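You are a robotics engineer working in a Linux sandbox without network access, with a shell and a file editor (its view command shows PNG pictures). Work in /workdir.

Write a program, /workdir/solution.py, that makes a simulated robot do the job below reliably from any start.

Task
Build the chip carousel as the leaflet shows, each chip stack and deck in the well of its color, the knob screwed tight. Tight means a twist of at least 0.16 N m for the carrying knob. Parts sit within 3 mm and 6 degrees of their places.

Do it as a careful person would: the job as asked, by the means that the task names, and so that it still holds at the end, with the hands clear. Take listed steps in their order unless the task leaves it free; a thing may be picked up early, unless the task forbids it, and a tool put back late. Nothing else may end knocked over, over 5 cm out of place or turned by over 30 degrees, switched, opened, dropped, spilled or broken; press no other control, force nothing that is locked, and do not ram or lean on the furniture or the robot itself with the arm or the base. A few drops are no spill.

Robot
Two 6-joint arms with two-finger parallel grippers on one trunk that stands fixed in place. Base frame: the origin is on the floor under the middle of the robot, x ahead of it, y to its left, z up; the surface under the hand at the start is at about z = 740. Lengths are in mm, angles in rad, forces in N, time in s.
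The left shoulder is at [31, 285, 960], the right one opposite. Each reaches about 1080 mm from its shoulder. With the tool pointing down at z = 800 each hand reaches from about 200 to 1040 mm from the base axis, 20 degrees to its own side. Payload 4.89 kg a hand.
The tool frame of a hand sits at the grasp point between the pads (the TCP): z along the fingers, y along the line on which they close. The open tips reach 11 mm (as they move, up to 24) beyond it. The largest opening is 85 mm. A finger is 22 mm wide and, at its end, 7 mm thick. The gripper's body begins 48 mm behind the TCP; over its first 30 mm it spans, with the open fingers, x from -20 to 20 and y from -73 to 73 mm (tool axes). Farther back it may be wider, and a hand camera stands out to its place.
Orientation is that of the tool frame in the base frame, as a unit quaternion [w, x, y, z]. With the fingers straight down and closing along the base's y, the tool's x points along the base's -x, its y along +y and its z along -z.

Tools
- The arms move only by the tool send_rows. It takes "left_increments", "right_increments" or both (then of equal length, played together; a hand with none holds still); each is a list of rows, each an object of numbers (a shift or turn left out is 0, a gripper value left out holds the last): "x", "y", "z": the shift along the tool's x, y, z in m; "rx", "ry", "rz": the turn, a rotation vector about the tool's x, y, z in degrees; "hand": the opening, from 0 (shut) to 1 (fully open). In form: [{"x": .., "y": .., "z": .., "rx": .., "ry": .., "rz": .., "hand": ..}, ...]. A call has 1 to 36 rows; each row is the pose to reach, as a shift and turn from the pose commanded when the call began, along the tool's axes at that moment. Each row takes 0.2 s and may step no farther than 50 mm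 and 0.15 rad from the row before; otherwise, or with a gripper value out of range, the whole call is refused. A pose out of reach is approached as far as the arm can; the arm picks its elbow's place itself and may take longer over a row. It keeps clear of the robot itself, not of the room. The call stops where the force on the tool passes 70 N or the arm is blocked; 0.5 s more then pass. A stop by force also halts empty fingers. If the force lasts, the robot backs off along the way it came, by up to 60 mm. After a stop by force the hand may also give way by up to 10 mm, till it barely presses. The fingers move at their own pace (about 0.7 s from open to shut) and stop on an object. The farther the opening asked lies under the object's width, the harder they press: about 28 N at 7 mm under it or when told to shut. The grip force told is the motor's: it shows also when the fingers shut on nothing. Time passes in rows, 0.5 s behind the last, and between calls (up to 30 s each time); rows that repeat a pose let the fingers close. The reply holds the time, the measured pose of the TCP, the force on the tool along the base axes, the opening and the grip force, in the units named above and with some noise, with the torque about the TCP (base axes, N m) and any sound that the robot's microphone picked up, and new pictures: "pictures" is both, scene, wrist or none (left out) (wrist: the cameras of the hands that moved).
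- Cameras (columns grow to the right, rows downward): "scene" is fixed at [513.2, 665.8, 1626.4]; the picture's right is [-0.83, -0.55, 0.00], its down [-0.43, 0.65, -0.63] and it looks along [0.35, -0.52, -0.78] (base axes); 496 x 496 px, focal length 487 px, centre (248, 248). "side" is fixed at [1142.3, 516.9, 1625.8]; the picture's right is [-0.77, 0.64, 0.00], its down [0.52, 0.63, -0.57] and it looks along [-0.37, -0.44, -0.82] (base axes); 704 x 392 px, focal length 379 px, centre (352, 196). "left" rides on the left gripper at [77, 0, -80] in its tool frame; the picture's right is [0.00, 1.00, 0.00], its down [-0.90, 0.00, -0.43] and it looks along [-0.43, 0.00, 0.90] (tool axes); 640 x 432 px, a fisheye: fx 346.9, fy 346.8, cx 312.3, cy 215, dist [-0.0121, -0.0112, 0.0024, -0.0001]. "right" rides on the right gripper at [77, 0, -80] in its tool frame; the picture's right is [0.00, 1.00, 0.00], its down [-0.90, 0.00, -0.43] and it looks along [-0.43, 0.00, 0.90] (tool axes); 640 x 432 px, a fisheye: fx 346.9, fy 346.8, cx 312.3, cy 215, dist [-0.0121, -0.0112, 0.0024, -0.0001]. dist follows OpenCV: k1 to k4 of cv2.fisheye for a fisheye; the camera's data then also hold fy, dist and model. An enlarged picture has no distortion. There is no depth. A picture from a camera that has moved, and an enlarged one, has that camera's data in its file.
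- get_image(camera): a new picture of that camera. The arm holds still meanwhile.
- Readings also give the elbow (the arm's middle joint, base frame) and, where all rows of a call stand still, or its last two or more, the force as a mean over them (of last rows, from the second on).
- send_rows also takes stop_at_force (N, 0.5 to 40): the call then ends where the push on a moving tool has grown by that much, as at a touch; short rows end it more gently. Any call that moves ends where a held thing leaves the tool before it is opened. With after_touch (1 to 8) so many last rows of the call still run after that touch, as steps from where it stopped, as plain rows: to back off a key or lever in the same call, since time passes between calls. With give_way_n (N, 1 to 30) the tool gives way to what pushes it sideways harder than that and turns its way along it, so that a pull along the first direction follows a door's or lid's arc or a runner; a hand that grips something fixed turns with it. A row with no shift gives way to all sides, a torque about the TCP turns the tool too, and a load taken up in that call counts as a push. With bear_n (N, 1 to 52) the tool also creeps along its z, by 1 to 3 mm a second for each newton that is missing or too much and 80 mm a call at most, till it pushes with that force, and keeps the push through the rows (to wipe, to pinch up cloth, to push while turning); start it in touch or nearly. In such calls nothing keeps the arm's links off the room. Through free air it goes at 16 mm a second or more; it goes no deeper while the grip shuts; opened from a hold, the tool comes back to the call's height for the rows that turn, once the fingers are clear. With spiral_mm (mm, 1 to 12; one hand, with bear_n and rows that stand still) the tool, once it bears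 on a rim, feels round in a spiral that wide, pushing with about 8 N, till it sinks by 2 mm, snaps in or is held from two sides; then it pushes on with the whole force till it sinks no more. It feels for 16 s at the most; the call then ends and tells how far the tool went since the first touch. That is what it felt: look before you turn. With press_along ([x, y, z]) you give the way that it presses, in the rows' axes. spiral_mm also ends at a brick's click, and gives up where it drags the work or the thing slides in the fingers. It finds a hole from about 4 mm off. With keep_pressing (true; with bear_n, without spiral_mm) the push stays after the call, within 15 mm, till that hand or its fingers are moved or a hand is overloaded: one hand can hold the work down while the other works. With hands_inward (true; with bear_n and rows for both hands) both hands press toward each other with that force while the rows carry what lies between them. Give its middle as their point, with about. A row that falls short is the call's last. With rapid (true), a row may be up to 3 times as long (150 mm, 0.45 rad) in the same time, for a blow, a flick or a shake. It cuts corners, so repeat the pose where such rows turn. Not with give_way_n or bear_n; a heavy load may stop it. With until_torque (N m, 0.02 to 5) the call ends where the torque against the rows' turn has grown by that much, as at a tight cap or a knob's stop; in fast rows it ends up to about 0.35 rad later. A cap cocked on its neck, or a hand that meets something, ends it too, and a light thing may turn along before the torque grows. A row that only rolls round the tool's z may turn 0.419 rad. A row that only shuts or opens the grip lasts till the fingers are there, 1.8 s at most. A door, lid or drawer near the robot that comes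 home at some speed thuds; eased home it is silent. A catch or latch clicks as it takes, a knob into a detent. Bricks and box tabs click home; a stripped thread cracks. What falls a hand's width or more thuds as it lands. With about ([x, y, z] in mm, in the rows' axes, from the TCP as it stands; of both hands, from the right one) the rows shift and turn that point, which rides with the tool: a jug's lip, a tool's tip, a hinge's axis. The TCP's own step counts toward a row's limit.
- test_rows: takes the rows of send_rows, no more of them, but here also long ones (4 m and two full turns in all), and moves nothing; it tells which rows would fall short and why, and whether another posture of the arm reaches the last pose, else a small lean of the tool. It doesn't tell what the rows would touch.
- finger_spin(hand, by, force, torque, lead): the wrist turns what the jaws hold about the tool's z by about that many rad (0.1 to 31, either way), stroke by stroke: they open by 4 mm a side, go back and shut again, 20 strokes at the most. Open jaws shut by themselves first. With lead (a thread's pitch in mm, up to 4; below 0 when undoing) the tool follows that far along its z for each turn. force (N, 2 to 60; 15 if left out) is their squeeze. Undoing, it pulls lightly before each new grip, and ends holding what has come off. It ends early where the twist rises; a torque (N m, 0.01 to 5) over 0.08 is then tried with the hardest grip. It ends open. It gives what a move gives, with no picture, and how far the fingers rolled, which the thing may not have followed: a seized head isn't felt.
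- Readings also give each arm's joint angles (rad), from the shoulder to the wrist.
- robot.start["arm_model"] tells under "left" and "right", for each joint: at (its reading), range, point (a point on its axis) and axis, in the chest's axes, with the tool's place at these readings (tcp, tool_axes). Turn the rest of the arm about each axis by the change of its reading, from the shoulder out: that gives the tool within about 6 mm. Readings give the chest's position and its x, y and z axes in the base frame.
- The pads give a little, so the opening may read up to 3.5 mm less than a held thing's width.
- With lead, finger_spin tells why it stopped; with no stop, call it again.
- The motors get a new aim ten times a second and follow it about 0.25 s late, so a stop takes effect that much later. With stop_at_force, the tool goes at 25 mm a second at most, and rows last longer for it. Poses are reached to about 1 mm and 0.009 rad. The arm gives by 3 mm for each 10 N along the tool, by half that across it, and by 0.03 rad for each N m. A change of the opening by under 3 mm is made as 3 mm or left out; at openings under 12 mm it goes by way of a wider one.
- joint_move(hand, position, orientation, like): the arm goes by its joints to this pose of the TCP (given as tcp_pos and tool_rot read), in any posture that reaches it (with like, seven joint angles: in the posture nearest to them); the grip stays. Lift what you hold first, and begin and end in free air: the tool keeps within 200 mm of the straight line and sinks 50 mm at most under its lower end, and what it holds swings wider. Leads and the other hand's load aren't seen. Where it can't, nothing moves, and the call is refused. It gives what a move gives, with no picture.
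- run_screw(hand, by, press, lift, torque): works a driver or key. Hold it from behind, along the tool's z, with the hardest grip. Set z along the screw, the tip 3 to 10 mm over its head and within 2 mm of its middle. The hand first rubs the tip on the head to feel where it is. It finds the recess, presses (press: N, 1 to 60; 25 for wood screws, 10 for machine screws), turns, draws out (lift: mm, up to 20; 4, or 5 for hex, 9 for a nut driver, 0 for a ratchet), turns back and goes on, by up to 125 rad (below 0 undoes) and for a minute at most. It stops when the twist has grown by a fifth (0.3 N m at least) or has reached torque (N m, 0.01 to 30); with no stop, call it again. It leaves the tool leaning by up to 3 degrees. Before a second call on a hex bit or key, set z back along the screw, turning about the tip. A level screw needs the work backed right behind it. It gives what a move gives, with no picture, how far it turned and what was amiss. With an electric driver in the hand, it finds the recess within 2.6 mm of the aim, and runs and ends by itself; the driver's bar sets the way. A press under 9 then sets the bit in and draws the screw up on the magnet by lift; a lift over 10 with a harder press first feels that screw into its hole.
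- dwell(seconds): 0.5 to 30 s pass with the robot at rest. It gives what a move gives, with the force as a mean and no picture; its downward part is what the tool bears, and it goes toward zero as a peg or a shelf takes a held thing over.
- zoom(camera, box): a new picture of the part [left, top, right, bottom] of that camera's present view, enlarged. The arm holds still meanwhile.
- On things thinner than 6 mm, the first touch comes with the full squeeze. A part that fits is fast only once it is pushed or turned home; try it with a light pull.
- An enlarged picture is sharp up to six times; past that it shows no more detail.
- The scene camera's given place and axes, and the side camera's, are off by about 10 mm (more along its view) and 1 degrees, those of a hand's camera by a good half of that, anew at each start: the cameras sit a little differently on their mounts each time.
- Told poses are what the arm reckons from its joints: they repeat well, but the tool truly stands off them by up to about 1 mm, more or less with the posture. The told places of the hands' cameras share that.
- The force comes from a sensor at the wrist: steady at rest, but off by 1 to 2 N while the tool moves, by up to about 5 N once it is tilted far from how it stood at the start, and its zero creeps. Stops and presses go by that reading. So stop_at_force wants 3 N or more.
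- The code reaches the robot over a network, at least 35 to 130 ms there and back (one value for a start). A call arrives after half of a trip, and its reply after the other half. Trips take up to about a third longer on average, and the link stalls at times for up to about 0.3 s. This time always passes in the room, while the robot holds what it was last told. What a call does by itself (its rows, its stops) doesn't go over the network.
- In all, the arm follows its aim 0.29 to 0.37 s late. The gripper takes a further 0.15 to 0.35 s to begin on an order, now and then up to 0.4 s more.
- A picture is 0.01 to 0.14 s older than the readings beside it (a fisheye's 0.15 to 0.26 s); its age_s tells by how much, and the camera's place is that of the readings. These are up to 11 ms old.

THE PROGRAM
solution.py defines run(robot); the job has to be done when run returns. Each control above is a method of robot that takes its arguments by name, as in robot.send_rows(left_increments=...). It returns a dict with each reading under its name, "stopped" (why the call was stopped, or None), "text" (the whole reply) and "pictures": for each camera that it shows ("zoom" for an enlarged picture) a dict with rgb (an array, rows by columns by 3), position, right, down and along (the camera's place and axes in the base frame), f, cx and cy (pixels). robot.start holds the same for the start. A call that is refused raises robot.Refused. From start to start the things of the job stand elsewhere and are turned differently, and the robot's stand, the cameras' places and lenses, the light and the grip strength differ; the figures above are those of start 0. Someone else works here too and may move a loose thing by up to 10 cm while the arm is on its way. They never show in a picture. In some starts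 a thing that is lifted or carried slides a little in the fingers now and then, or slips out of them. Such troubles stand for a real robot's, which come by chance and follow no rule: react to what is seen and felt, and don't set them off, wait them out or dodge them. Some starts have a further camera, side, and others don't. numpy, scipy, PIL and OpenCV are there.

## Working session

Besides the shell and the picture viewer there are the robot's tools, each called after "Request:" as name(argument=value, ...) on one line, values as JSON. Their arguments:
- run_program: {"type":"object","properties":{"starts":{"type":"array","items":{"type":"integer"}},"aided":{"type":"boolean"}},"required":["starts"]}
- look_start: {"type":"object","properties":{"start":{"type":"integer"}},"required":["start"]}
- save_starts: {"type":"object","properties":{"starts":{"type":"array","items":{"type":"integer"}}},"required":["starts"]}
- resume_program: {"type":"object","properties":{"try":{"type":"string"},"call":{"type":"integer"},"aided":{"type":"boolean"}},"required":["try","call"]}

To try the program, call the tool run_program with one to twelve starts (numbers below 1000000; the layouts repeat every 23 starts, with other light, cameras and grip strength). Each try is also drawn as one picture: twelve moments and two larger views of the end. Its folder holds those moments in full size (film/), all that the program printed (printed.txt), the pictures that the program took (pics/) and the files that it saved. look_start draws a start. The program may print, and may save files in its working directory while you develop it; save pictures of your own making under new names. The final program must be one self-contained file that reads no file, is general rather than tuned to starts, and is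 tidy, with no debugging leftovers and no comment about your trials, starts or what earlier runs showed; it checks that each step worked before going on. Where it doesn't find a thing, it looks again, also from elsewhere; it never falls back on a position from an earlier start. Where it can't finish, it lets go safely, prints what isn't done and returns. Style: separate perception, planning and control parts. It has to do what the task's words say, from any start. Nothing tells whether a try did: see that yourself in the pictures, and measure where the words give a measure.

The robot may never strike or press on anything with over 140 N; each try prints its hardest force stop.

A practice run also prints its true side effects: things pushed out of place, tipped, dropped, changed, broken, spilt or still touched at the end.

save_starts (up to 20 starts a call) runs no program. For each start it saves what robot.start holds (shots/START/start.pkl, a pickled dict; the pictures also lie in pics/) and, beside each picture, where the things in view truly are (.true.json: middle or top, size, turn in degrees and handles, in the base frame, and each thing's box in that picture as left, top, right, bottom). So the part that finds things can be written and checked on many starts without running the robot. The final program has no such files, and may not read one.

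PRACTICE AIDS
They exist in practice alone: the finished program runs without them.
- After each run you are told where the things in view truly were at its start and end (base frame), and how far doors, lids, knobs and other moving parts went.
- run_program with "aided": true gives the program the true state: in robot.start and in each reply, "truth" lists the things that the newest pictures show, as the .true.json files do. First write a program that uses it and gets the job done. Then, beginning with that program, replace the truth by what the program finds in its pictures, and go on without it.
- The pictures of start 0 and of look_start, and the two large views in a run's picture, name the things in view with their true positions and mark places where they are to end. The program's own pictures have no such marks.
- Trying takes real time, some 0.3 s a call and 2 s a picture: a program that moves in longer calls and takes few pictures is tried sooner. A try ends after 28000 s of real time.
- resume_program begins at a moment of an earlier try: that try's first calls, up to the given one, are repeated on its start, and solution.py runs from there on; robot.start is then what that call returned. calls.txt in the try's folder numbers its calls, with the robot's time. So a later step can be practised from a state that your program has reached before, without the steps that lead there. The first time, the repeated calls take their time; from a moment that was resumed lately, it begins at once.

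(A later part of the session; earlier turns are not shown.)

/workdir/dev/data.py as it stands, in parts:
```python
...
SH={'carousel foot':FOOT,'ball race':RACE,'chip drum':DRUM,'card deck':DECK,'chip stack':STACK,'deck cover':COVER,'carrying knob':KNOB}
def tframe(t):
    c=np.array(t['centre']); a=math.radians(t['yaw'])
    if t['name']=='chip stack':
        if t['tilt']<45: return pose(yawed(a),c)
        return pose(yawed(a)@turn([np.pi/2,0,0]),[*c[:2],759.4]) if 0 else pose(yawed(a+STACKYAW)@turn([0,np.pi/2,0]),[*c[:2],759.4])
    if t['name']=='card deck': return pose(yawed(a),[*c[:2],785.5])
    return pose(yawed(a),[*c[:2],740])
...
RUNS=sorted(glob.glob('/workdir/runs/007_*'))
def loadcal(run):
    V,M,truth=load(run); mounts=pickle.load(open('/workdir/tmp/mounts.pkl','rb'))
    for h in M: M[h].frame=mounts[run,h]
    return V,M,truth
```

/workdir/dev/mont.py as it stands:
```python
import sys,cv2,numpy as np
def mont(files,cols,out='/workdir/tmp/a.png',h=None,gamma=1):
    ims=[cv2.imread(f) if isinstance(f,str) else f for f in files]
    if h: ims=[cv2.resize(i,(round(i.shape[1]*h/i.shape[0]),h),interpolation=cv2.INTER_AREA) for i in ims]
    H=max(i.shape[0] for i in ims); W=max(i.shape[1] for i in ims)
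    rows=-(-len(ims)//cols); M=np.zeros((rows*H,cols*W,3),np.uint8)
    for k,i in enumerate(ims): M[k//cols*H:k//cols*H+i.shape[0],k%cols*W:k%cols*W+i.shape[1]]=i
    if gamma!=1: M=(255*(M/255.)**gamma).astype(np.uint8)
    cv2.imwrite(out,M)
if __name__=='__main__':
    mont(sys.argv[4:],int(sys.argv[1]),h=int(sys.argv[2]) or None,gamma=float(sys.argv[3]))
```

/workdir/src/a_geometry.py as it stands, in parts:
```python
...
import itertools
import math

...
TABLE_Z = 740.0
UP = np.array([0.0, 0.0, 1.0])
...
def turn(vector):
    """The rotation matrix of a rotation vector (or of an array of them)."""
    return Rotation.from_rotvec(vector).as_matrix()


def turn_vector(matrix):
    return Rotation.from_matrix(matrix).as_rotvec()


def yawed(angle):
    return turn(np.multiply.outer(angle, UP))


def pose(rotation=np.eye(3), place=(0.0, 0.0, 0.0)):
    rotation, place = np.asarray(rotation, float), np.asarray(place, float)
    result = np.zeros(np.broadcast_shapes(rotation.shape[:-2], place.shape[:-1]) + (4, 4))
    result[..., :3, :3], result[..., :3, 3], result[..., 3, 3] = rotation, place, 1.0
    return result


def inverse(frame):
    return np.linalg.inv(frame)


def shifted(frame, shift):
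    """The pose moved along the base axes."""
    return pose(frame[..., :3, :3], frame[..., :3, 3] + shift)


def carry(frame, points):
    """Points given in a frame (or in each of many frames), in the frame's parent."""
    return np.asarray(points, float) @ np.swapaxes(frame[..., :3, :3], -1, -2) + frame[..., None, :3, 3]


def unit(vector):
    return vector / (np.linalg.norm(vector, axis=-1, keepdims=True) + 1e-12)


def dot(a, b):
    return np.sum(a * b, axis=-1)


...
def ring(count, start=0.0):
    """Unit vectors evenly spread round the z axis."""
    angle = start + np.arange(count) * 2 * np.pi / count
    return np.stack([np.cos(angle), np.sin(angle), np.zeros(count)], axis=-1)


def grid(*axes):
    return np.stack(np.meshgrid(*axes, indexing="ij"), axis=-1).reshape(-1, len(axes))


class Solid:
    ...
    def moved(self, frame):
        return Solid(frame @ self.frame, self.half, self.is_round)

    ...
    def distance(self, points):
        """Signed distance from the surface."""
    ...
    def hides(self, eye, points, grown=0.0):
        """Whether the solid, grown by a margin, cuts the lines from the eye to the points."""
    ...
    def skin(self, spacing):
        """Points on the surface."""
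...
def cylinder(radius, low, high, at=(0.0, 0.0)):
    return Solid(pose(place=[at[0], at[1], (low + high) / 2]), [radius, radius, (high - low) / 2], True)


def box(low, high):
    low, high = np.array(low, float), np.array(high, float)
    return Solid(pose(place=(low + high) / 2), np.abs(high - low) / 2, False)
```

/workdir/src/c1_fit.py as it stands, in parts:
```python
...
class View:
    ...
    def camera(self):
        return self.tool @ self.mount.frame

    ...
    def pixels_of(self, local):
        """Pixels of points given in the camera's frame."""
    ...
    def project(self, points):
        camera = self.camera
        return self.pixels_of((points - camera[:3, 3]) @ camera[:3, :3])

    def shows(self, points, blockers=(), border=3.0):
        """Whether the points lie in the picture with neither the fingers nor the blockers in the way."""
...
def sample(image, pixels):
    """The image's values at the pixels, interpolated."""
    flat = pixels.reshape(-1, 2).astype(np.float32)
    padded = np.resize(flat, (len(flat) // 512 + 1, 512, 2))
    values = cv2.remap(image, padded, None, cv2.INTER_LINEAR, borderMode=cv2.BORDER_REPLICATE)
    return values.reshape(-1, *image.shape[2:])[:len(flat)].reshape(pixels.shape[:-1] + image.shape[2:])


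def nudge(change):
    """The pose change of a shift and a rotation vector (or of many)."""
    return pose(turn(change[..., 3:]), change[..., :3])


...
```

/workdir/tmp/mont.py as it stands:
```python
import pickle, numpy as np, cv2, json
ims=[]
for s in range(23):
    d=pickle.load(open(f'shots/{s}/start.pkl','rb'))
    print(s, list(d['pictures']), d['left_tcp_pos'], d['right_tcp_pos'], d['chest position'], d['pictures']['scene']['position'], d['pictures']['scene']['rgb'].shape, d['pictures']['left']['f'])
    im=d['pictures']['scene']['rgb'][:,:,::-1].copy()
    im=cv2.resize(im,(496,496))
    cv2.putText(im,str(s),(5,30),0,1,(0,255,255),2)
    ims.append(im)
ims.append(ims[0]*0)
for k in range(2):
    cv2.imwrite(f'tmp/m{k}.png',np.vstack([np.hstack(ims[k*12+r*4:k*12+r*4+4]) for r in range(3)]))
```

View /workdir/tmp/a.png

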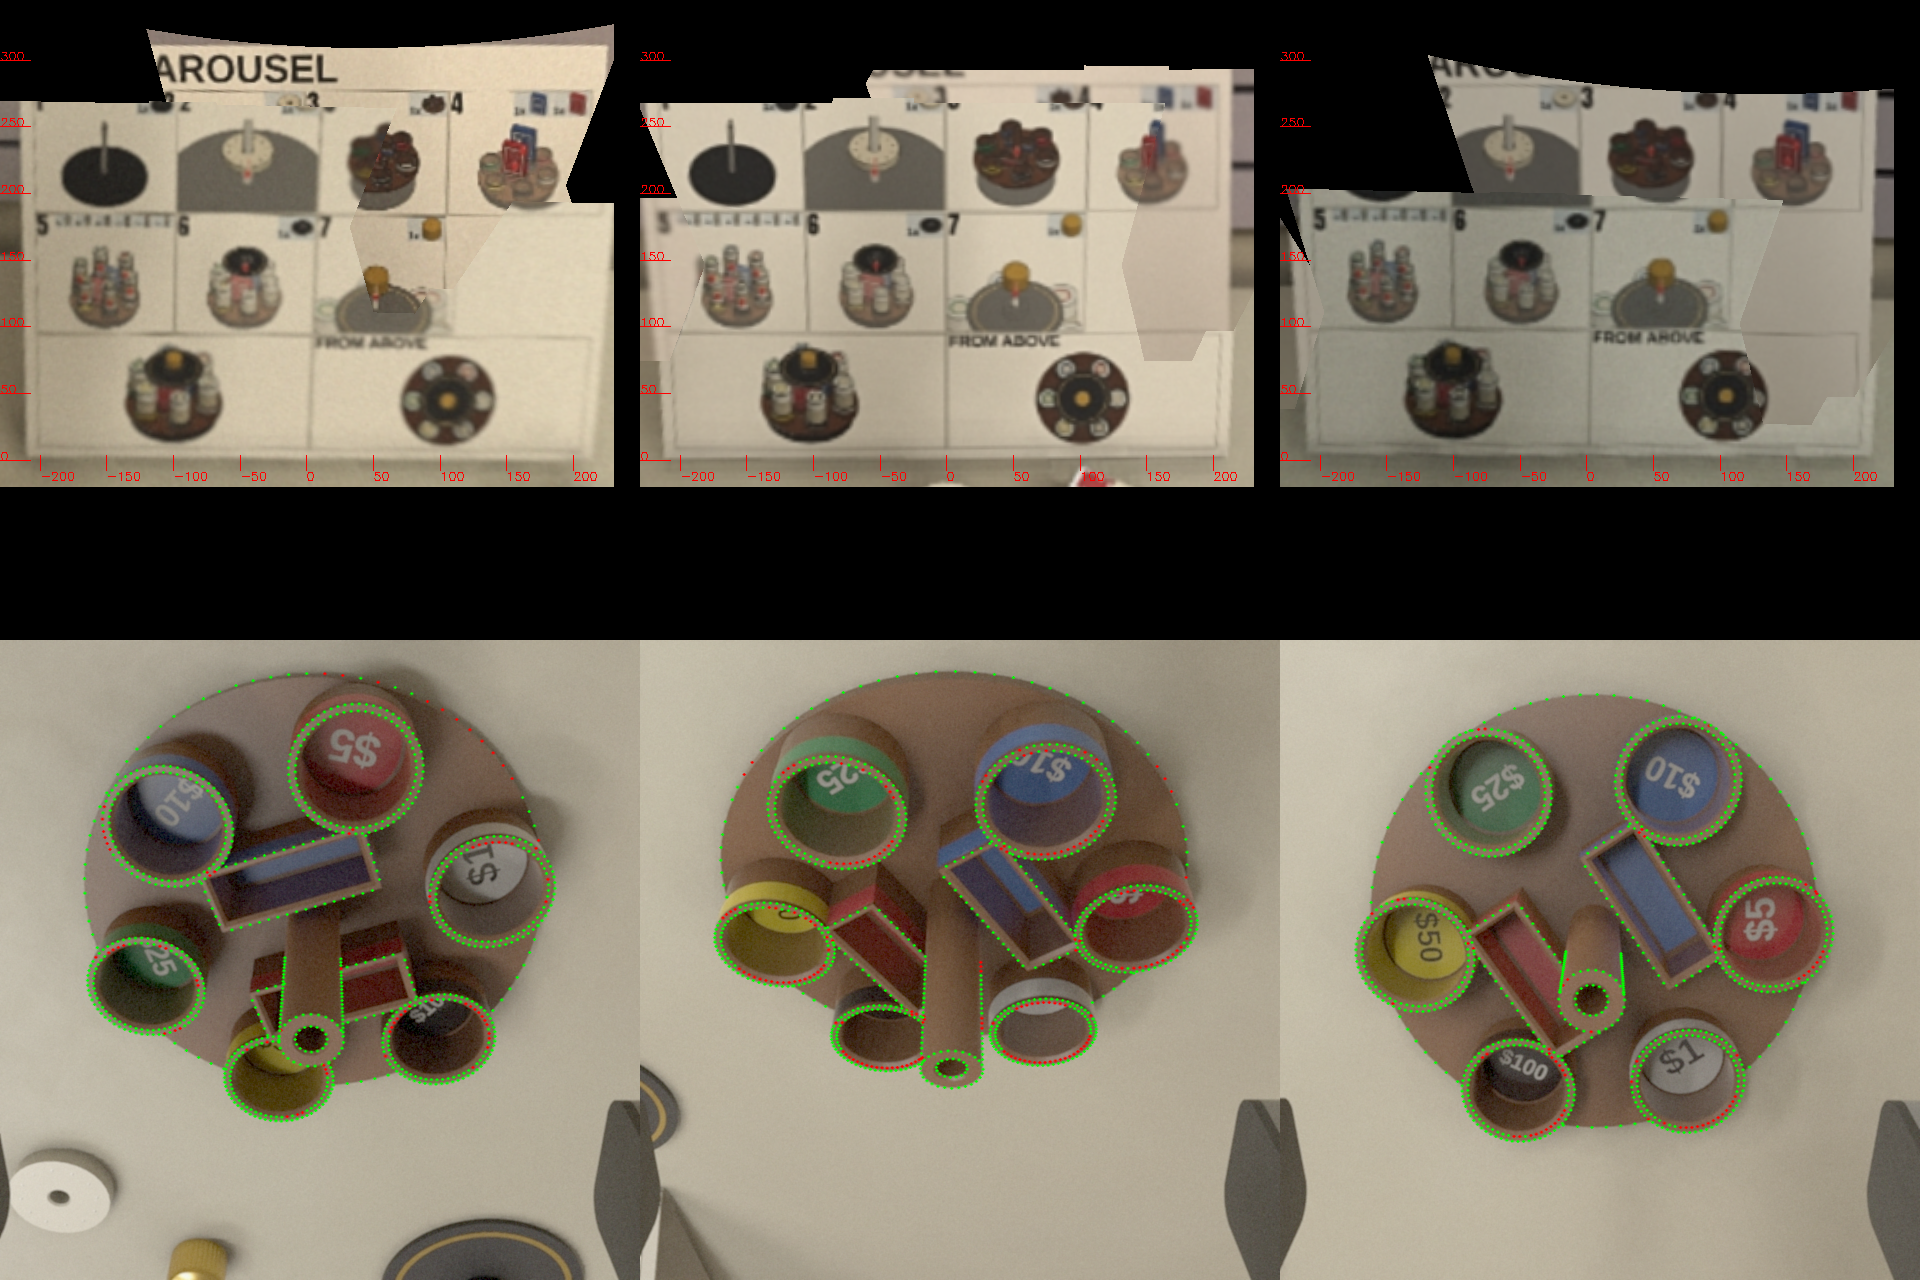

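```bash
cd /workdir && cat > src/b_shapes.py <<'E'


# ======================================================================================================
# Shapes of the parts and of the hand
# ======================================================================================================

LIGHTER, DARKER, ANY = np.full(3, 3 ** -0.5), np.full(3, -3 ** -0.5), np.zeros(3)
WARMER = np.array([0.8, 0.3, -0.52])
X_AXIS, Y_AXIS = np.eye(3)[:2]


def edge_table(points, along, across, contrast=ANY, wall=ANY):
    """Points on an edge, each with the edge's direction, the way across it, and how the colour before the
    edge differs from that behind it. With a wall's normal, a point counts only where that wall faces the camera."""
    return np.stack(np.broadcast_arrays(points, along, across, contrast, wall), axis=1).astype(float)


def circle(radius, z, contrast=ANY, at=(0.0, 0.0), facing=0.0, across=None):
    out = ring(int(np.clip(radius * 2.5, 16, 90)), 0.1)
    return edge_table(out * radius + [at[0], at[1], z], np.cross(UP, out), out if across is None else across,
                      contrast, out * facing)


def line(a, b, across, contrast=ANY, spacing=4.0):
    a, b = np.array(a, float), np.array(b, float)
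    count = max(3, int(np.linalg.norm(b - a) / spacing))
    return edge_table(a + np.outer((np.arange(count) + 1) / (count + 1), b - a), unit(b - a), across, contrast)


def rectangle(half_x, half_y, z, contrast=ANY, at=(0.0, 0.0)):
    corners = np.array([[1, 1, 0], [-1, 1, 0], [-1, -1, 0], [1, -1, 0]]) * [half_x, half_y, 0] + [at[0], at[1], z]
    return np.vstack([line(a, b, np.cross(unit(b - a), UP), contrast)
                      for a, b in zip(corners, np.roll(corners, -1, axis=0))])


@dataclass
class Patch:
    """Points on a surface, with its normals, that should show a tone ("own": the part's colour) or lack it."""
    tone: str
    points: np.ndarray
    normals: np.ndarray
    wanted: bool = True


def disc(tone, radii, z, count=10, wanted=True, at=(0.0, 0.0), normal=UP):
    points = np.vstack([ring(count, i) * r + [at[0], at[1], z] for i, r in enumerate(radii)])
    return Patch(tone, points, normal + 0 * points, wanted)


def band(tone, radius, heights, count=10, wanted=True):
    normals = np.vstack([ring(count, i) for i, _ in enumerate(heights)])
    return Patch(tone, normals * radius + np.outer(np.repeat(heights, count), UP), normals, wanted)


@dataclass
class Grip:
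    """A place to hold a part: the point between the pads, the closing axis (None: any way round), the width,
    and how far the tips reach past the point. The tips stay above the floor, a height on the upright part."""
    point: tuple
    axis: object
    width: float
    depth: float
    floor: float = -np.inf


class Shape:
    """A kind of thing: solids for contact and hiding, edges and barrels (radius, low, high) to fit, patches
    to search for, the attitudes in which it rests (upright first) and the grips that it offers."""

    def __init__(self, solids, edges, patches, barrels=(), rests=(), grips=(), is_round=True):
        self.solids, self.edges, self.patches, self.barrels = solids, np.vstack(edges), patches, barrels
        self.grips, self.is_round = grips, is_round
        self.skin = np.vstack([s.skin(9.0) for s in solids])
        self.middle = (self.skin.min(axis=0) + self.skin.max(axis=0)) / 2
        self.radius = np.linalg.norm(self.skin - self.middle, axis=1).max()
        self.rests = np.array([pose(r, -(self.skin @ r[2]).min() * UP) for r in [np.eye(3), *rests]])

    def edges_seen_from(self, eye):
        """The table of edge points that the shape itself doesn't hide from an eye given in its frame."""
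        tables = [self.edges[dot(self.edges[:, 4], eye - self.edges[:, 0]) >= 0]]
        for radius, low, high in self.barrels:
            away = math.hypot(eye[0], eye[1])
            for sign in (-1, 1) if away > 1.5 * radius else ():
                out = yawed(math.atan2(eye[1], eye[0]) + sign * math.acos(radius / away))[:, 0]
                tables.append(line(out * radius + low * UP, out * radius + high * UP, out, ANY, 2.5))
        table = np.vstack(tables)
        for solid in self.solids:
            table = table[~solid.hides(eye, table[:, 0] + 1.5 * unit(eye - table[:, 0]), -0.7)]
        return table


SPINDLE_TOP, FOOT_TOP, RACE_HEIGHT, TUBE_TOP, COVER_HEIGHT = 156.0, 18.0, 10.0, 100.0, 16.0
WELL_RIM, WELL_FLOOR = 34.0, 6.0
WELLS = dict(zip(("white", "red", "blue", "green", "yellow", "black"), ring(6)[:, :2] * 73.9))
SLOTS = {"blue": np.array([0.0, 29.0]), "red": np.array([0.0, -29.0])}
DECK_HALF = np.array([29.3, 9.0, 45.3])
ON_SIDE, ON_FACE, OVERTURNED = turn(Y_AXIS * np.pi / 2), turn(X_AXIS * np.pi / 2), turn(Y_AXIS * np.pi)

FOOT = Shape(
    solids=[cylinder(90, 0, 11), cylinder(55, 0, FOOT_TOP - 1), cylinder(5, 0, 144), cylinder(4, 0, SPINDLE_TOP)],
    edges=[circle(89.4, 11, DARKER, facing=-1), circle(89.7, 0, DARKER, facing=1)],
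    barrels=[(5, 45, 142), (4, 145, 153)],
    patches=[disc("black", (50, 70), 15), disc("black", (83,), 11, 20), disc("plain", (99,), 5, 20)])
RACE = Shape(
    solids=[cylinder(27, 0, RACE_HEIGHT)],
    edges=[circle(26.9, RACE_HEIGHT, LIGHTER), circle(5.7, RACE_HEIGHT, DARKER, facing=1)],
    patches=[disc("light", (13, 18), 10), disc("light", (23,), 10, 16), disc("light", (33,), 10, 16, wanted=False),
             disc("light", (1.5,), 10, 3, wanted=False)],
    grips=[Grip((0, 0, 5), None, 54, 11, floor=1.5)])
DRUM = Shape(
    solids=[cylinder(99, 0, WELL_FLOOR), cylinder(11, 0, TUBE_TOP)]
    + [cylinder(24.5, 0, WELL_RIM, at) for at in WELLS.values()]
    + [box([-33.4, y - 13.5, 0], [33.4, y + 13.5, WELL_RIM]) for _, y in SLOTS.values()],
    edges=[circle(98.8, WELL_FLOOR, DARKER, facing=-1), circle(98.8, 0, DARKER, facing=1),
           circle(11.1, TUBE_TOP), circle(5.5, TUBE_TOP - 0.8, DARKER)]
    + [circle(r, WELL_RIM, contrast, at) for at in WELLS.values() for r, contrast in ((24.45, ANY), (22, DARKER))]
    + [rectangle(33.4, 13.5, WELL_RIM, LIGHTER, at) for at in SLOTS.values()],
    barrels=[(11, 45, 98)],
    patches=[disc("brown", (30, 60), 20), disc("brown", (91,), 6, 24), disc("brown", (112,), 10, 24, wanted=False)],
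    grips=[Grip((0, 0, 87), None, 22, 13)], is_round=False)
DECK = Shape(
    solids=[box(-DECK_HALF, DECK_HALF)],
    edges=[rectangle(*DECK_HALF[:2], s * DECK_HALF[2]) for s in (-1, 1)]
    + [line(c - DECK_HALF * UP, c + DECK_HALF * UP, c) for c in grid([-1, 1], [-1, 1], [0]) * DECK_HALF],
    patches=[Patch("own", grid(np.linspace(-26, 26, 5), [-9, 9], np.linspace(-42, 42, 5)),
                   grid(np.zeros(5), [-1, 1], np.zeros(5))),
             Patch("own", np.vstack([grid([-29, 29], [-5, 5], np.linspace(-42, 42, 5)),
                                     grid(np.linspace(-26, 26, 5), [-5, 5], [-45, 45])]),
                   np.vstack([grid([-1, 1], [0, 0], np.zeros(5)), grid(np.zeros(5), [0, 0], [-1, 1])])),
             Patch("own", grid([-36, 36], [-14, 14], [-52, 0, 52]), np.zeros((12, 3)), wanted=False)],
    rests=[ON_FACE, ON_SIDE],
    grips=[Grip((0, 0, z), axis, width, 14) for z in (31, 0) for axis, width in ((X_AXIS, 58.6), (Y_AXIS, 18))],
    is_round=False)
STACK = Shape(
    solids=[cylinder(19.5, -41.5, 41.5)],
    edges=[edge for s in (-1, 1) for edge in (circle(19.6, s * 41.5), circle(11.5, s * 41.5, DARKER),
                                              circle(19.6, s * 38.3, DARKER, facing=1, across=s * UP),
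                                              circle(19.6, s * 18.0, LIGHTER, facing=1, across=s * UP))],
    barrels=[(19.45, -41, 41)],
    patches=[band("own", 19.5, (22, 28, 35)), band("own", 19.5, (-22, -28, -35)),
             band("paper", 19.5, (-14, -5, 5, 14)), band("own", 19.5, (-14, 0, 14), wanted=False)],
    rests=[ON_SIDE],
    grips=[Grip((0, 0, 26), None, 39, 14), Grip((0, 0, 10), None, 39, 11), Grip((0, 0, 0), None, 39, 11),
           Grip((0, 0, -10), None, 39, 11)])
COVER = Shape(
    solids=[cylinder(60, 0, 4), cylinder(16, 0, COVER_HEIGHT)],
    edges=[circle(59.8, 4, DARKER, facing=-1), circle(59.8, 0, DARKER, facing=1),
           circle(53.1, 4, WARMER), circle(49.75, 4, -WARMER), circle(16, COVER_HEIGHT)],
    patches=[disc("black", (22, 42), 4), disc("black", (51.4,), 4, 16, wanted=False), disc("dark", (54,), 4, 16),
             disc("dark", (68,), 2, 16, wanted=False)],
    grips=[Grip((0, 0, 10), None, 32, 11, floor=5.5)])
KNOB = Shape(
    solids=[cylinder(16, 0, 21), cylinder(12, 0, 26)],
    edges=[circle(15.2, 22.1, facing=-1), circle(16, 19.5, facing=1), circle(16, 0, facing=1)],
    barrels=[(16, 1, 19)],
    patches=[disc("gold", (6, 12), 23, normal=ANY), band("gold", 15, (4, 14)),
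             disc("gold", (25,), 13, wanted=False, normal=ANY)],
    rests=[ON_SIDE, OVERTURNED],
    grips=[Grip((0, 0, 14), None, 32, 11, floor=3.0)])


def leaflet_shape():
    """The leaflet's board, which leans back from its lower edge, with its drawings' places and radii."""
    sheet = pose(turn(X_AXIS * math.radians(58.0)))
    drawings = [(-152, 208, 20), (-80, 197, 10), (-15, 197, 10), (50, 222, 20), (-100, 48, 26), (100, 47, 26)]
    blanks = [(-165, 50, 20), (-35, 50, 20), (35, 45, 20), (170, 50, 20), (150, 135, 30), (-100, 135, 12), (100, 225, 8)]

    def patch(spots, wanted):
        points = np.vstack([ring(6) * r + [x, y, 0] for x, y, r in spots])
        return Patch("dark", carry(sheet, points), sheet[:3, 2] + 0 * points, wanted)

    edges = np.vstack([circle(34, 0, DARKER, (100, 47)), rectangle(210, 156, 0, ANY, (0, 156))[::4]]) @ sheet[:3, :3].T
    return Shape(solids=[box([-212, -2, -120], [212, 316, 0]).moved(sheet)], edges=[edges], is_round=False,
                 patches=[patch(drawings[:4], True), patch(drawings[4:5], True), patch(drawings[5:], True),
                          patch(blanks, False)])


LEAFLET = leaflet_shape()
LEAFLET.rests = pose()[None]

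CAMERA_MOUNT = pose(turn([0, -math.radians(25.5), 0]) @ yawed(np.pi / 2), [77.0, 0.0, -80.0])
FULL_OPENING = 85.0


def tip_reach(opening):
    """How far the finger tips reach beyond the TCP; they swing forward as they shut."""
    return math.sqrt(57.15 ** 2 - (opening / 2 - 5.2) ** 2) - 32.5


def finger_solids(opening):
    """The fingers with their links and the palm, in the tool frame."""
    tip, face = tip_reach(opening), opening / 2
    solids = [box([-20, -45, -100], [20, 45, -47])]
    for s in (-1, 1):
        solids += [box([-11, s * face, tip - 38], [11, s * (face + 7), tip]),
                   box([-9, s * face, tip - 38], [9, s * (face + 13), tip - 6]),
                   box([-15, s * face, tip - 58], [15, s * (face + 32), tip - 37]),
                   box([-18, s * 5, -95], [18, s * (62 + 0.13 * opening), tip - 56])]
    return solids


class Part:
    """One thing on the table. Its pose is None while it isn't known."""

    def __init__(self, name, shape, colour=None):
        self.name, self.shape, self.colour, self.frame = name, shape, colour, None

    @property
    def solids(self):
        return [] if self.frame is None else [solid.moved(self.frame) for solid in self.shape.solids]

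    @property
    def middle(self):
        return carry(self.frame, [self.shape.middle])[0]
E
sed -i 's/^import math$/import math\nfrom dataclasses import dataclass\nfrom functools import cached_property, lru_cache/' src/a_geometry.py
cat > src/c2_find.py <<'E'


# A tone is a range of brightness, redness and blueness, each as a log ratio to the table round about.
TONES = {
    "red": ((-0.8, 0.14, -0.08), (1.0, 2.0, 0.4)),
    "blue": ((-0.7, -0.6, 0.19), (1.0, -0.05, 1.0)),
    "green": ((-0.9, -1.0, -0.35), (0.5, -0.09, 0.08)),
    "yellow": ((-0.5, -0.06, -1.5), (1.0, 0.12, -0.12)),
    "white": ((-0.3, -0.1, 0.07), (1.0, 0.04, 0.22)),
    "black": ((-3.0, -0.08, -0.05), (-0.25, 0.08, 0.2)),
    "gold": ((-0.7, 0.09, -1.5), (0.6, 0.35, -0.3)),
    "brown": ((-3.0, 0.12, -0.5), (-0.35, 0.7, 0.05)),
    "light": ((0.14, -0.06, -0.03), (1.0, 0.04, 0.1)),
    "paper": ((-0.1, -0.06, -0.06), (1.0, 0.06, 0.08)),
    "plain": ((-0.5, -0.06, -0.06), (0.15, 0.06, 0.06)),
    "dark": ((-3.0, -2.0, -2.0), (-0.4, 2.0, 2.0)),
}
WORK_AREA = np.array([[340.0, -600.0], [1250.0, 780.0]])


def tints(view):
    """Brightness, redness and blueness of each pixel, against the bare table near it."""
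    def split(log):
        return np.stack([log.max(axis=-1), log[..., 0] - log[..., 1], log[..., 2] - log[..., 1]], axis=-1)

    rgb = cv2.GaussianBlur(view.rgb.astype(np.float32), (0, 0), 0.8)
    spots = grid(np.arange(450, 1000, 12.0), np.arange(-450, 650, 12.0), [TABLE_Z])
    spots = spots[view.shows(spots)]
    shown = sample(rgb, view.project(spots)) if len(spots) > 50 else rgb[::8, ::8].reshape(-1, 3)
    log = np.log(rgb / np.percentile(shown, 60, axis=0).astype(np.float32) + 0.08) - math.log(1.08)
    small, table = cv2.resize(log, None, fx=0.125, fy=0.125, interpolation=cv2.INTER_AREA), 0.0
    for limit, width in ((0.45, 8), (0.2, 5), (0.12, 4)):
        bare = (np.abs(split(small - table)) < [limit, 0.05, 0.06]).all(axis=-1).astype(np.float32)
        table = (cv2.GaussianBlur(small * bare[..., None], (0, 0), width)
                 / (cv2.GaussianBlur(bare, (0, 0), width)[..., None] + 1e-3))
    return split(log - cv2.resize(table, tuple(view.size)))


class ToneMap:
    """Where a view shows each tone, and which of its pixels count: not the fingers', nor those of masked solids."""

    def __init__(self, view, masked=()):
        self.view, values = view, tints(view)
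        self.shows = {name: cv2.GaussianBlur(cv2.inRange(values, *span).astype(np.float32) / 255, (0, 0), 1.3)
                      for name, span in TONES.items()}
        self.counts = np.pad(np.ones(view.size[::-1] - 4, np.uint8), 2)
        self.mask([*view.fingers, *masked])

    def mask(self, solids):
        for solid in solids:
            local = carry(inverse(self.view.camera), solid.skin(max(solid.half) / 3))
            if (local[:, 2] > 5).any():
                outline = cv2.convexHull(np.rint(self.view.pixels_of(local[local[:, 2] > 5])).astype(np.int32))
                cv2.fillConvexPoly(self.counts, outline, 0)

    def read(self, tone, local):
        """The tone's share at points given in the camera's frame, and how much each point counts."""
        u, v = np.moveaxis(np.clip(self.view.pixels_of(local) + 0.5, 0, self.view.size - 1).astype(int), -1, 0)
        return self.shows[tone][v, u], self.counts[v, u] * np.minimum(350.0 ** 2 / dot(local, local), 1.5)


def likeness(maps, part, frames):
    """For each pose, from 0 to 1, how well the tones in the views agree with the part's patches."""
    patches = part.shape.patches
    hits, counts = np.zeros((2, len(patches), len(frames)))
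    for tones in maps:
        to_camera = (inverse(tones.view.camera) @ frames).astype(np.float32)
        rows = np.flatnonzero(to_camera[:, 2, 3] > 0.4 * np.linalg.norm(to_camera[:, :3, 3], axis=1))
        for i, patch in enumerate(patches):
            local = carry(to_camera[rows], patch.points)
            facing = -dot(patch.normals @ np.swapaxes(to_camera[rows, :3, :3], 1, 2), unit(local))
            share, weight = tones.read(part.colour if patch.tone == "own" else patch.tone, local)
            weight = weight * np.where(patch.normals.any(axis=1), np.clip(3 * facing - 0.5, 0, 1), 1)
            hits[i, rows] += (weight * (share if patch.wanted else 1 - share)).mean(axis=1)
            counts[i, rows] += weight.mean(axis=1)
    return np.exp(np.log(hits / (counts + 0.03) + 0.01).mean(axis=0))


def room_left(shape, frames, solids):
    """For each pose, the least distance from a few of the shape's surface points and its middle to the solids."""
    points = carry(frames, np.vstack([shape.skin[::len(shape.skin) // 12], shape.middle]))
    return np.min([np.full(len(frames), 99.0)] + [s.distance(points).min(axis=1) for s in solids], axis=0)


def search(maps, part, solids, area=WORK_AREA):
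    """Likely resting poses of a part on the table, best first, each with its likeness."""
    shape, rng, key = part.shape, np.random.default_rng(0), part.shape.patches[0]
    spots = grid(*(np.arange(*span, 7.0) for span in area.T), [TABLE_Z + shape.rests[-1, 2, 3] + key.points[:, 2].mean()])
    readings = [m.read(part.colour if key.tone == "own" else key.tone, carry(inverse(m.view.camera), spots)) for m in maps]
    chance = (sum(s * w for s, w in readings) / (sum(w for _, w in readings) + 0.1)) ** 2 + 1e-7
    for solid in solids:
        chance[solid.distance(spots) < 6] *= 1e-3
    count = 3000
    frames = pose(yawed(rng.uniform(0, 2 * np.pi, count))) @ shape.rests[rng.integers(len(shape.rests), size=count)]
    places = spots[rng.choice(len(spots), count, p=chance / chance.sum())]
    shift = places - carry(frames, key.points)[np.arange(count), rng.integers(len(key.points), size=count)]
    frames = shifted(frames, shift * [1, 1, 0] + TABLE_Z * UP)
    for spread in (0.3, 0.2, 0.1, 0.05, 0.0):
        scores = likeness(maps, part, frames) * np.clip(1 + room_left(shape, frames, solids) / 12, 0.05, 1)
        leaders = distinct(frames, scores, shape, 8 if spread > 0.15 else 3)
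        if not spread:
            return [(frames[i], scores[i]) for i in leaders]
        change = rng.normal(size=(len(leaders), 70, 6)) * spread * [min(shape.radius, 60), min(shape.radius, 60), 0, 0, 0, 1.2]
        change[:, 0] = 0
        about = pose(place=carry(frames[leaders], [shape.middle]))
        frames = (about @ nudge(change) @ inverse(about) @ frames[leaders, None]).reshape(-1, 4, 4)


def distinct(frames, scores, shape, count):
    """Indices of the best poses that differ from each other in place or attitude."""
    scores, middles, chosen = scores.copy(), carry(frames, [shape.middle])[:, 0], []
    while len(chosen) < count and scores.max() > 0:
        chosen.append(best := int(scores.argmax()))
        alike = np.abs(frames[:, :3, 2] @ frames[best, :3, 2]) > 0.8
        if not shape.is_round:
            alike &= np.abs(frames[:, :3, 0] @ frames[best, :3, 0]) > 0.8
        scores[alike & (np.linalg.norm(middles - middles[best], axis=1) < min(shape.radius, 40) / 2)] = 0
    return chosen
E
python - <<'E'
s=open('/workdir/dev/data.py').read()
s+='''
def allparts():
    return [Part('leaflet',LEAFLET),Part('drum',DRUM),Part('foot',FOOT),Part('cover',COVER)]+[Part(c+' deck',DECK,c) for c in SLOTS]+[Part(c+' stack',STACK,c) for c in('red','blue','green','yellow','black','white')]+[Part('race',RACE),Part('knob',KNOB)]
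def leafframe(t): return pose(yawed(math.radians(t['yaw'])),[*t['centre'][:2],740])@pose(place=[0,-96.5,0])
def err(p,f,truth):
    c=[(np.linalg.norm(((leafframe(t) if p.shape is LEAFLET else tframe(t))[:3,3]-f[:3,3])),i) for i,t in enumerate(truth) if SH.get(t['name'],LEAFLET if t['name']=='leaflet' else None) is p.shape]
    return min(c) if c else (-1,-1)
'''
open('/workdir/dev/data.py','w').write(s)
E
cat > tmp/t8.py <<'E'
exec(open('/workdir/dev/data.py').read())
for r in RUNS[:int(sys.argv[1])]:
    V,M,truth=loadcal(r); t0=time.time(); maps=[ToneMap(V[k]) for k in V if k.startswith('survey')]
    solids=[]; out=[]
    for p in allparts():
        res=search(maps,p,solids); p.frame=res[0][0]; solids+=p.solids
        if p.shape is LEAFLET:
            for m in maps: m.mask(p.solids)
        e=[err(p,f,truth)[0] for f,s in res]
        out.append(f'{p.name[:8]} {e[0]:.0f}/{res[0][1]:.2f}/{max([0]+[s for (f,s),x in zip(res,e) if x>30]):.2f}')
    print(r[-2:],f'{time.time()-t0:.0f}s',' | '.join(out))
E
python tmp/t8.py 12
```

```text
Traceback (most recent call last):
  File "/workdir/tmp/t8.py", line 6, in <module>
    res=search(maps,p,solids); p.frame=res[0][0]; solids+=p.solids
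  File "/workdir/src/c2_find.py", line 106, in search
    frames = (about @ nudge(change) @ inverse(about) @ frames[leaders, None]).reshape(-1, 4, 4)
                      ~~~~~^^^^^^^^
  File "/workdir/src/c1_fit.py", line 70, in nudge
    return pose(turn(change[..., 3:]), change[..., :3])
                ~~~~^^^^^^^^^^^^^^^^^
  File "/workdir/src/a_geometry.py", line 26, in turn
    return Rotation.from_rotvec(vector).as_matrix()
           ~~~~~~~~~~~~~~~~~~~~^^^^^^^^
  File "scipy/spatial/transform/_rotation.pyx", line 1280, in scipy.spatial.transform._rotation.Rotation.from_rotvec
ValueError: Expected `rot_vec` to have shape (3,) or (N, 3), got (8, 70, 3)
```

```bash
cd /workdir && python - <<'E'
s=open('src/a_geometry.py').read()
s=s.replace("    return Rotation.from_rotvec(vector).as_matrix()","    return Rotation.from_rotvec(np.reshape(vector, (-1, 3))).as_matrix().reshape(np.shape(vector) + (3,))")
s=s.replace("    return Rotation.from_matrix(matrix).as_rotvec()","    return Rotation.from_matrix(np.reshape(matrix, (-1, 3, 3))).as_rotvec().reshape(np.shape(matrix)[:-1])")
open('src/a_geometry.py','w').write(s)
E
python tmp/t8.py 12
```

```text
24 9s leaflet 10/0.85/0.83 | drum 5/0.82/0.00 | foot 2/0.97/0.00 | cover 2/0.96/0.00 | blue dec 1/0.73/0.62 | red deck 3/0.86/0.00 | red stac 2/0.83/0.00 | blue sta 1/0.74/0.00 | green st 1/0.83/0.00 | yellow s 1/0.85/0.00 | black st 148/0.53/0.53 | white st 3/0.85/0.00 | race 3/0.94/0.70 | knob 26/0.87/0.00
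25 8s leaflet 7/0.88/0.72 | drum 5/0.82/0.00 | foot 3/0.99/0.00 | cover 1/0.97/0.00 | blue dec 1/0.80/0.00 | red deck 2/0.68/0.00 | red stac 2/0.81/0.71 | blue sta 0/0.83/0.00 | green st 2/0.80/0.00 | yellow s 4/0.84/0.00 | black st 1/0.79/0.00 | white st 3/0.87/0.00 | race 1/0.97/0.63 | knob 26/0.87/0.00
26 8s leaflet 5/0.84/0.00 | drum 5/0.82/0.00 | foot 1/0.98/0.84 | cover 0/0.95/0.00 | blue dec 2/0.78/0.00 | red deck 0/0.87/0.00 | red stac 2/0.84/0.54 | blue sta 1/0.80/0.00 | green st 2/0.85/0.00 | yellow s 1/0.83/0.00 | black st 327/0.58/0.58 | white st 1/0.82/0.00 | race 1/0.96/0.63 | knob 26/0.86/0.00
27 9s leaflet 9/0.85/0.82 | drum 4/0.80/0.00 | foot 1/0.95/0.83 | cover 2/0.96/0.00 | blue dec 1/0.81/0.00 | red deck 1/0.89/0.00 | red stac 1/0.85/0.00 | blue sta 1/0.84/0.61 | green st 1/0.84/0.00 | yellow s 1/0.87/0.00 | black st 2/0.78/0.59 | white st 3/0.82/0.56 | race 1/0.93/0.70 | knob 26/0.85/0.00
28 9s leaflet 8/0.85/0.80 | drum 3/0.84/0.00 | foot 1/0.99/0.81 | cover 2/0.96/0.00 | blue dec 1/0.79/0.00 | red deck 1/0.82/0.00 | red stac 1/0.85/0.00 | blue sta 1/0.77/0.00 | green st 2/0.83/0.00 | yellow s 2/0.84/0.00 | black st 222/0.52/0.52 | white st 0/0.83/0.00 | race 1/0.94/0.63 | knob 26/0.82/0.00
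29 8s leaflet 283/0.88/0.88 | drum 60/0.54/0.54 | foot 13/0.89/0.71 | cover 25/0.66/0.63 | blue dec 4/0.78/0.00 | red deck 1/0.88/0.00 | red stac 2/0.84/0.00 | blue sta 1/0.84/0.00 | green st 36/0.30/0.30 | yellow s 0/0.83/0.00 | black st 2/0.77/0.58 | white st 2/0.83/0.00 | race 1/0.98/0.58 | knob 26/0.90/0.00
30 9s leaflet 9/0.81/0.80 | drum 4/0.78/0.00 | foot 1/0.92/0.92 | cover 1/0.95/0.66 | blue dec 2/0.79/0.67 | red deck 2/0.85/0.00 | red stac 1/0.88/0.00 | blue sta 2/0.82/0.00 | green st 1/0.86/0.00 | yellow s 2/0.83/0.00 | black st 264/0.61/0.61 | white st 4/0.79/0.00 | race 1/0.92/0.53 | knob 26/0.87/0.00
31 8s leaflet 5/0.85/0.00 | drum 2/0.82/0.00 | foot 2/0.98/0.90 | cover 3/0.93/0.00 | blue dec 1/0.73/0.00 | red deck 2/0.83/0.00 | red stac 1/0.83/0.67 | blue sta 1/0.79/0.00 | green st 4/0.86/0.00 | yellow s 1/0.83/0.00 | black st 1/0.76/0.53 | white st 1/0.82/0.00 | race 2/0.94/0.66 | knob 26/0.83/0.00
32 9s leaflet 10/0.84/0.78 | drum 5/0.82/0.00 | foot 1/0.99/0.89 | cover 2/0.97/0.00 | blue dec 1/0.81/0.00 | red deck 1/0.86/0.00 | red stac 2/0.85/0.00 | blue sta 2/0.82/0.56 | green st 2/0.87/0.00 | yellow s 0/0.86/0.00 | black st 103/0.54/0.54 | white st 1/0.85/0.00 | race 2/0.96/0.60 | knob 26/0.90/0.00
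38 9s leaflet 7/0.82/0.79 | drum 3/0.81/0.00 | foot 1/0.98/0.78 | cover 2/0.94/0.67 | blue dec 2/0.74/0.00 | red deck 2/0.84/0.00 | red stac 2/0.84/0.49 | blue sta 1/0.78/0.00 | green st 5/0.84/0.00 | yellow s 1/0.80/0.00 | black st 25/0.54/0.54 | white st 1/0.80/0.00 | race 1/0.95/0.64 | knob 26/0.83/0.00
40 9s leaflet 12/0.80/0.76 | drum 5/0.80/0.00 | foot 1/0.98/0.88 | cover 2/0.90/0.00 | blue dec 1/0.78/0.00 | red deck 7/0.80/0.00 | red stac 3/0.72/0.00 | blue sta 2/0.70/0.00 | green st 4/0.70/0.00 | yellow s 3/0.73/0.00 | black st 2/0.67/0.55 | white st 4/0.74/0.00 | race 4/0.73/0.60 | knob 30/0.77/0.00
41 9s leaflet 9/0.86/0.78 | drum 3/0.82/0.00 | foot 1/0.96/0.84 | cover 3/0.94/0.00 | blue dec 1/0.81/0.00 | red deck 1/0.90/0.00 | red stac 2/0.74/0.00 | blue sta 3/0.81/0.00 | green st 4/0.82/0.00 | yellow s 1/0.80/0.00 | black st 70/0.54/0.54 | white st 0/0.84/0.53 | race 3/0.95/0.61 | knob 26/0.85/0.00
```

```bash
cd /workdir && python - <<'E'
s=open('src/b_shapes.py').read()
a=s.index('def leaflet_shape'); b=s.index('CAMERA_MOUNT =')
s=s[:a]+'''def leaflet_shape():
    """The leaflet's board, which leans back from its lower edge; it is known by its darkest drawings."""
    sheet = pose(turn(X_AXIS * math.radians(57.5)))

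    def patch(wanted, *spots):
        points = np.vstack([ring(8) * r + [x, y, 0] for x, y, r in spots])
        return Patch("dark", carry(sheet, points), sheet[:3, 2] + 0 * points, wanted)

    return Shape(solids=[box([-212, -2, -120], [212, 316, 0]).moved(sheet)],
                 edges=[circle(34, 0, DARKER, (100, 47)) @ sheet[:3, :3].T], is_round=False,
                 patches=[patch(True, (100, 47, 14), (100, 47, 30)), patch(True, (-100, 48, 12), (-100, 48, 27)),
                          patch(True, (-152, 208, 16), (-80, 197, 8), (-15, 197, 8), (50, 222, 20)),
                          patch(False, (100, 47, 45)), patch(False, (-100, 48, 47)),
                          patch(False, (-170, 50, 20), (0, 45, 25), (170, 50, 20), (150, 135, 30))])


LEAFLET = leaflet_shape()
LEAFLET.rests = pose()[None]

'''+s[b:]
open('src/b_shapes.py','w').write(s)
s=open('src/c2_find.py').read()
s=s.replace('''    spots = grid(*(np.arange(*span, 7.0) for span in area.T), [TABLE_Z + shape.rests[-1, 2, 3] + key.points[:, 2].mean()])
    readings = [m.read(part.colour if key.tone == "own" else key.tone, carry(inverse(m.view.camera), spots)) for m in maps]
    chance = (sum(s * w for s, w in readings) / (sum(w for _, w in readings) + 0.1)) ** 2 + 1e-7
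    for solid in solids:
        chance[solid.distance(spots) < 6] *= 1e-3
''','''    xs, ys = (np.arange(*span, 7.0) for span in area.T)
    spots = grid(xs, ys, [TABLE_Z])
    level = carry(shape.rests, key.points)[..., 2].mean() * UP
    bare = cv2.GaussianBlur(tone_share(maps, "plain", spots).reshape(len(xs), len(ys)), (0, 0), 2 + shape.radius / 10)
    chance = (tone_share(maps, part.colour if key.tone == "own" else key.tone, spots + level) * bare.ravel()) ** 2 + 1e-8
    for solid in solids:
        chance[solid.distance(spots) < 8] *= 1e-3
''')
s=s.replace('''def likeness(''','''def tone_share(maps, tone, points):
    """How much the views, taken together, show a tone at each point."""
    readings = [m.read(tone, carry(inverse(m.view.camera), points)) for m in maps]
    return sum(share * weight for share, weight in readings) / (sum(weight for _, weight in readings) + 0.1)


def likeness(''')
open('src/c2_find.py','w').write(s)
s=open('dev/data.py').read()
s=s.replace("Part('leaflet',LEAFLET),Part('drum',DRUM),Part('foot',FOOT),","Part('drum',DRUM),Part('foot',FOOT),Part('leaflet',LEAFLET),")
open('dev/data.py','w').write(s)
E
python tmp/t8.py 12
```

```text
24 9s drum 5/0.83/0.00 | foot 2/0.98/0.00 | leaflet 3/0.90/0.00 | cover 4/0.96/0.00 | blue dec 1/0.73/0.62 | red deck 3/0.87/0.00 | red stac 1/0.83/0.00 | blue sta 3/0.75/0.00 | green st 1/0.82/0.00 | yellow s 1/0.84/0.00 | black st 1/0.73/0.50 | white st 1/0.85/0.00 | race 4/0.94/0.70 | knob 26/0.87/0.00
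25 8s drum 5/0.82/0.00 | foot 3/0.99/0.00 | leaflet 3/0.93/0.00 | cover 1/0.97/0.00 | blue dec 2/0.80/0.00 | red deck 4/0.70/0.00 | red stac 4/0.80/0.71 | blue sta 1/0.84/0.00 | green st 2/0.81/0.00 | yellow s 3/0.83/0.00 | black st 3/0.79/0.00 | white st 4/0.87/0.51 | race 0/0.97/0.57 | knob 26/0.87/0.00
26 8s drum 4/0.82/0.00 | foot 1/0.98/0.84 | leaflet 2/0.89/0.00 | cover 0/0.95/0.66 | blue dec 1/0.77/0.00 | red deck 0/0.87/0.00 | red stac 1/0.84/0.55 | blue sta 1/0.80/0.00 | green st 1/0.85/0.00 | yellow s 2/0.84/0.00 | black st 326/0.59/0.59 | white st 1/0.82/0.00 | race 1/0.96/0.62 | knob 26/0.86/0.00
27 9s drum 3/0.80/0.00 | foot 2/0.95/0.85 | leaflet 3/0.90/0.00 | cover 2/0.96/0.00 | blue dec 1/0.81/0.00 | red deck 1/0.89/0.00 | red stac 0/0.85/0.00 | blue sta 2/0.84/0.60 | green st 2/0.85/0.00 | yellow s 1/0.84/0.00 | black st 1/0.78/0.59 | white st 3/0.83/0.00 | race 1/0.93/0.70 | knob 26/0.85/0.00
28 9s drum 3/0.84/0.00 | foot 1/0.99/0.81 | leaflet 1/0.90/0.00 | cover 1/0.95/0.00 | blue dec 1/0.79/0.00 | red deck 2/0.83/0.00 | red stac 1/0.85/0.00 | blue sta 2/0.77/0.00 | green st 1/0.83/0.00 | yellow s 1/0.83/0.00 | black st 1/0.79/0.00 | white st 1/0.82/0.00 | race 1/0.93/0.63 | knob 26/0.83/0.00
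29 9s drum 5/0.82/0.00 | foot 4/0.98/0.00 | leaflet 1/0.90/0.00 | cover 2/0.96/0.00 | blue dec 4/0.76/0.00 | red deck 1/0.88/0.00 | red stac 1/0.83/0.00 | blue sta 0/0.83/0.00 | green st 2/0.85/0.00 | yellow s 0/0.84/0.00 | black st 2/0.79/0.55 | white st 2/0.83/0.00 | race 1/0.98/0.55 | knob 26/0.81/0.00
30 9s drum 5/0.78/0.00 | foot 1/0.92/0.92 | leaflet 4/0.87/0.00 | cover 1/0.95/0.67 | blue dec 2/0.79/0.67 | red deck 2/0.86/0.00 | red stac 1/0.87/0.00 | blue sta 2/0.82/0.00 | green st 1/0.86/0.00 | yellow s 3/0.82/0.00 | black st 4/0.78/0.63 | white st 6/0.78/0.00 | race 0/0.92/0.53 | knob 26/0.88/0.00
31 9s drum 3/0.82/0.00 | foot 3/0.98/0.90 | leaflet 5/0.91/0.00 | cover 4/0.93/0.00 | blue dec 1/0.74/0.00 | red deck 1/0.83/0.00 | red stac 1/0.83/0.68 | blue sta 1/0.79/0.00 | green st 2/0.84/0.00 | yellow s 3/0.85/0.00 | black st 2/0.76/0.00 | white st 2/0.82/0.00 | race 2/0.94/0.59 | knob 26/0.83/0.00
32 9s drum 4/0.82/0.00 | foot 1/0.99/0.89 | leaflet 2/0.89/0.00 | cover 2/0.97/0.00 | blue dec 1/0.81/0.00 | red deck 1/0.87/0.00 | red stac 1/0.84/0.00 | blue sta 2/0.82/0.57 | green st 2/0.87/0.00 | yellow s 1/0.87/0.00 | black st 24/0.52/0.52 | white st 2/0.85/0.00 | race 2/0.96/0.60 | knob 26/0.90/0.00
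38 9s drum 3/0.81/0.00 | foot 2/0.98/0.78 | leaflet 4/0.89/0.00 | cover 2/0.94/0.66 | blue dec 1/0.74/0.00 | red deck 1/0.85/0.00 | red stac 1/0.84/0.00 | blue sta 2/0.78/0.00 | green st 5/0.83/0.00 | yellow s 2/0.81/0.00 | black st 2/0.74/0.54 | white st 1/0.81/0.00 | race 2/0.95/0.63 | knob 26/0.83/0.00
40 9s drum 8/0.80/0.00 | foot 1/0.98/0.87 | leaflet 2/0.86/0.00 | cover 2/0.90/0.00 | blue dec 6/0.76/0.00 | red deck 5/0.80/0.00 | red stac 3/0.72/0.00 | blue sta 3/0.69/0.00 | green st 4/0.70/0.00 | yellow s 1/0.73/0.00 | black st 1/0.67/0.55 | white st 3/0.74/0.50 | race 5/0.73/0.60 | knob 30/0.77/0.00
41 9s drum 2/0.82/0.00 | foot 3/0.97/0.83 | leaflet 4/0.90/0.00 | cover 3/0.94/0.00 | blue dec 0/0.81/0.00 | red deck 2/0.90/0.00 | red stac 1/0.73/0.46 | blue sta 2/0.81/0.00 | green st 4/0.83/0.00 | yellow s 1/0.81/0.00 | black st 66/0.55/0.55 | white st 1/0.84/0.00 | race 2/0.95/0.55 | knob 26/0.85/0.00
```

```bash
cd /workdir && cat > tmp/t9.py <<'E'
exec(open('/workdir/dev/data.py').read())
r=[r for r in RUNS if r.endswith('30')][0]; V,M,truth=loadcal(r); maps=[ToneMap(V[k]) for k in V if k.startswith('survey')]
print([(f[:2,3],s) for f,s in search(maps,Part('f',FOOT),[])])
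ims=[]
for r in [r for r in RUNS if r[-2:] in('26','30','41')]:
    V,M,truth=loadcal(r); maps=[ToneMap(V[k]) for k in V if k.startswith('survey')]
    xs,ys=np.arange(340,1250,2.),np.arange(-600,780,2.)
    S=grid(xs,ys,[760.]); im=np.stack([tone_share(maps,t,S).reshape(len(xs),len(ys)) for t in('plain','light','black')],-1)
    ims.append((im[::-1,::-1]*[120,255,255]).astype(np.uint8))
    m=maps[3]; ims.append((np.stack([m.shows[t]*(.4+.6*m.counts) for t in('plain','light','black')],-1)*[120,255,255]).astype(np.uint8)); ims.append(m.view.rgb[:,:,::-1])
mont(ims,3,h=360)
E
python tmp/t9.py
```

```text
[(array([804.86,  51.19]), np.float64(0.9218572848302771)), (array([ 342.49, -160.04]), np.float64(0.9186764064670132)), (array([ 341.59, -124.61]), np.float64(0.9014491862954027))]
```

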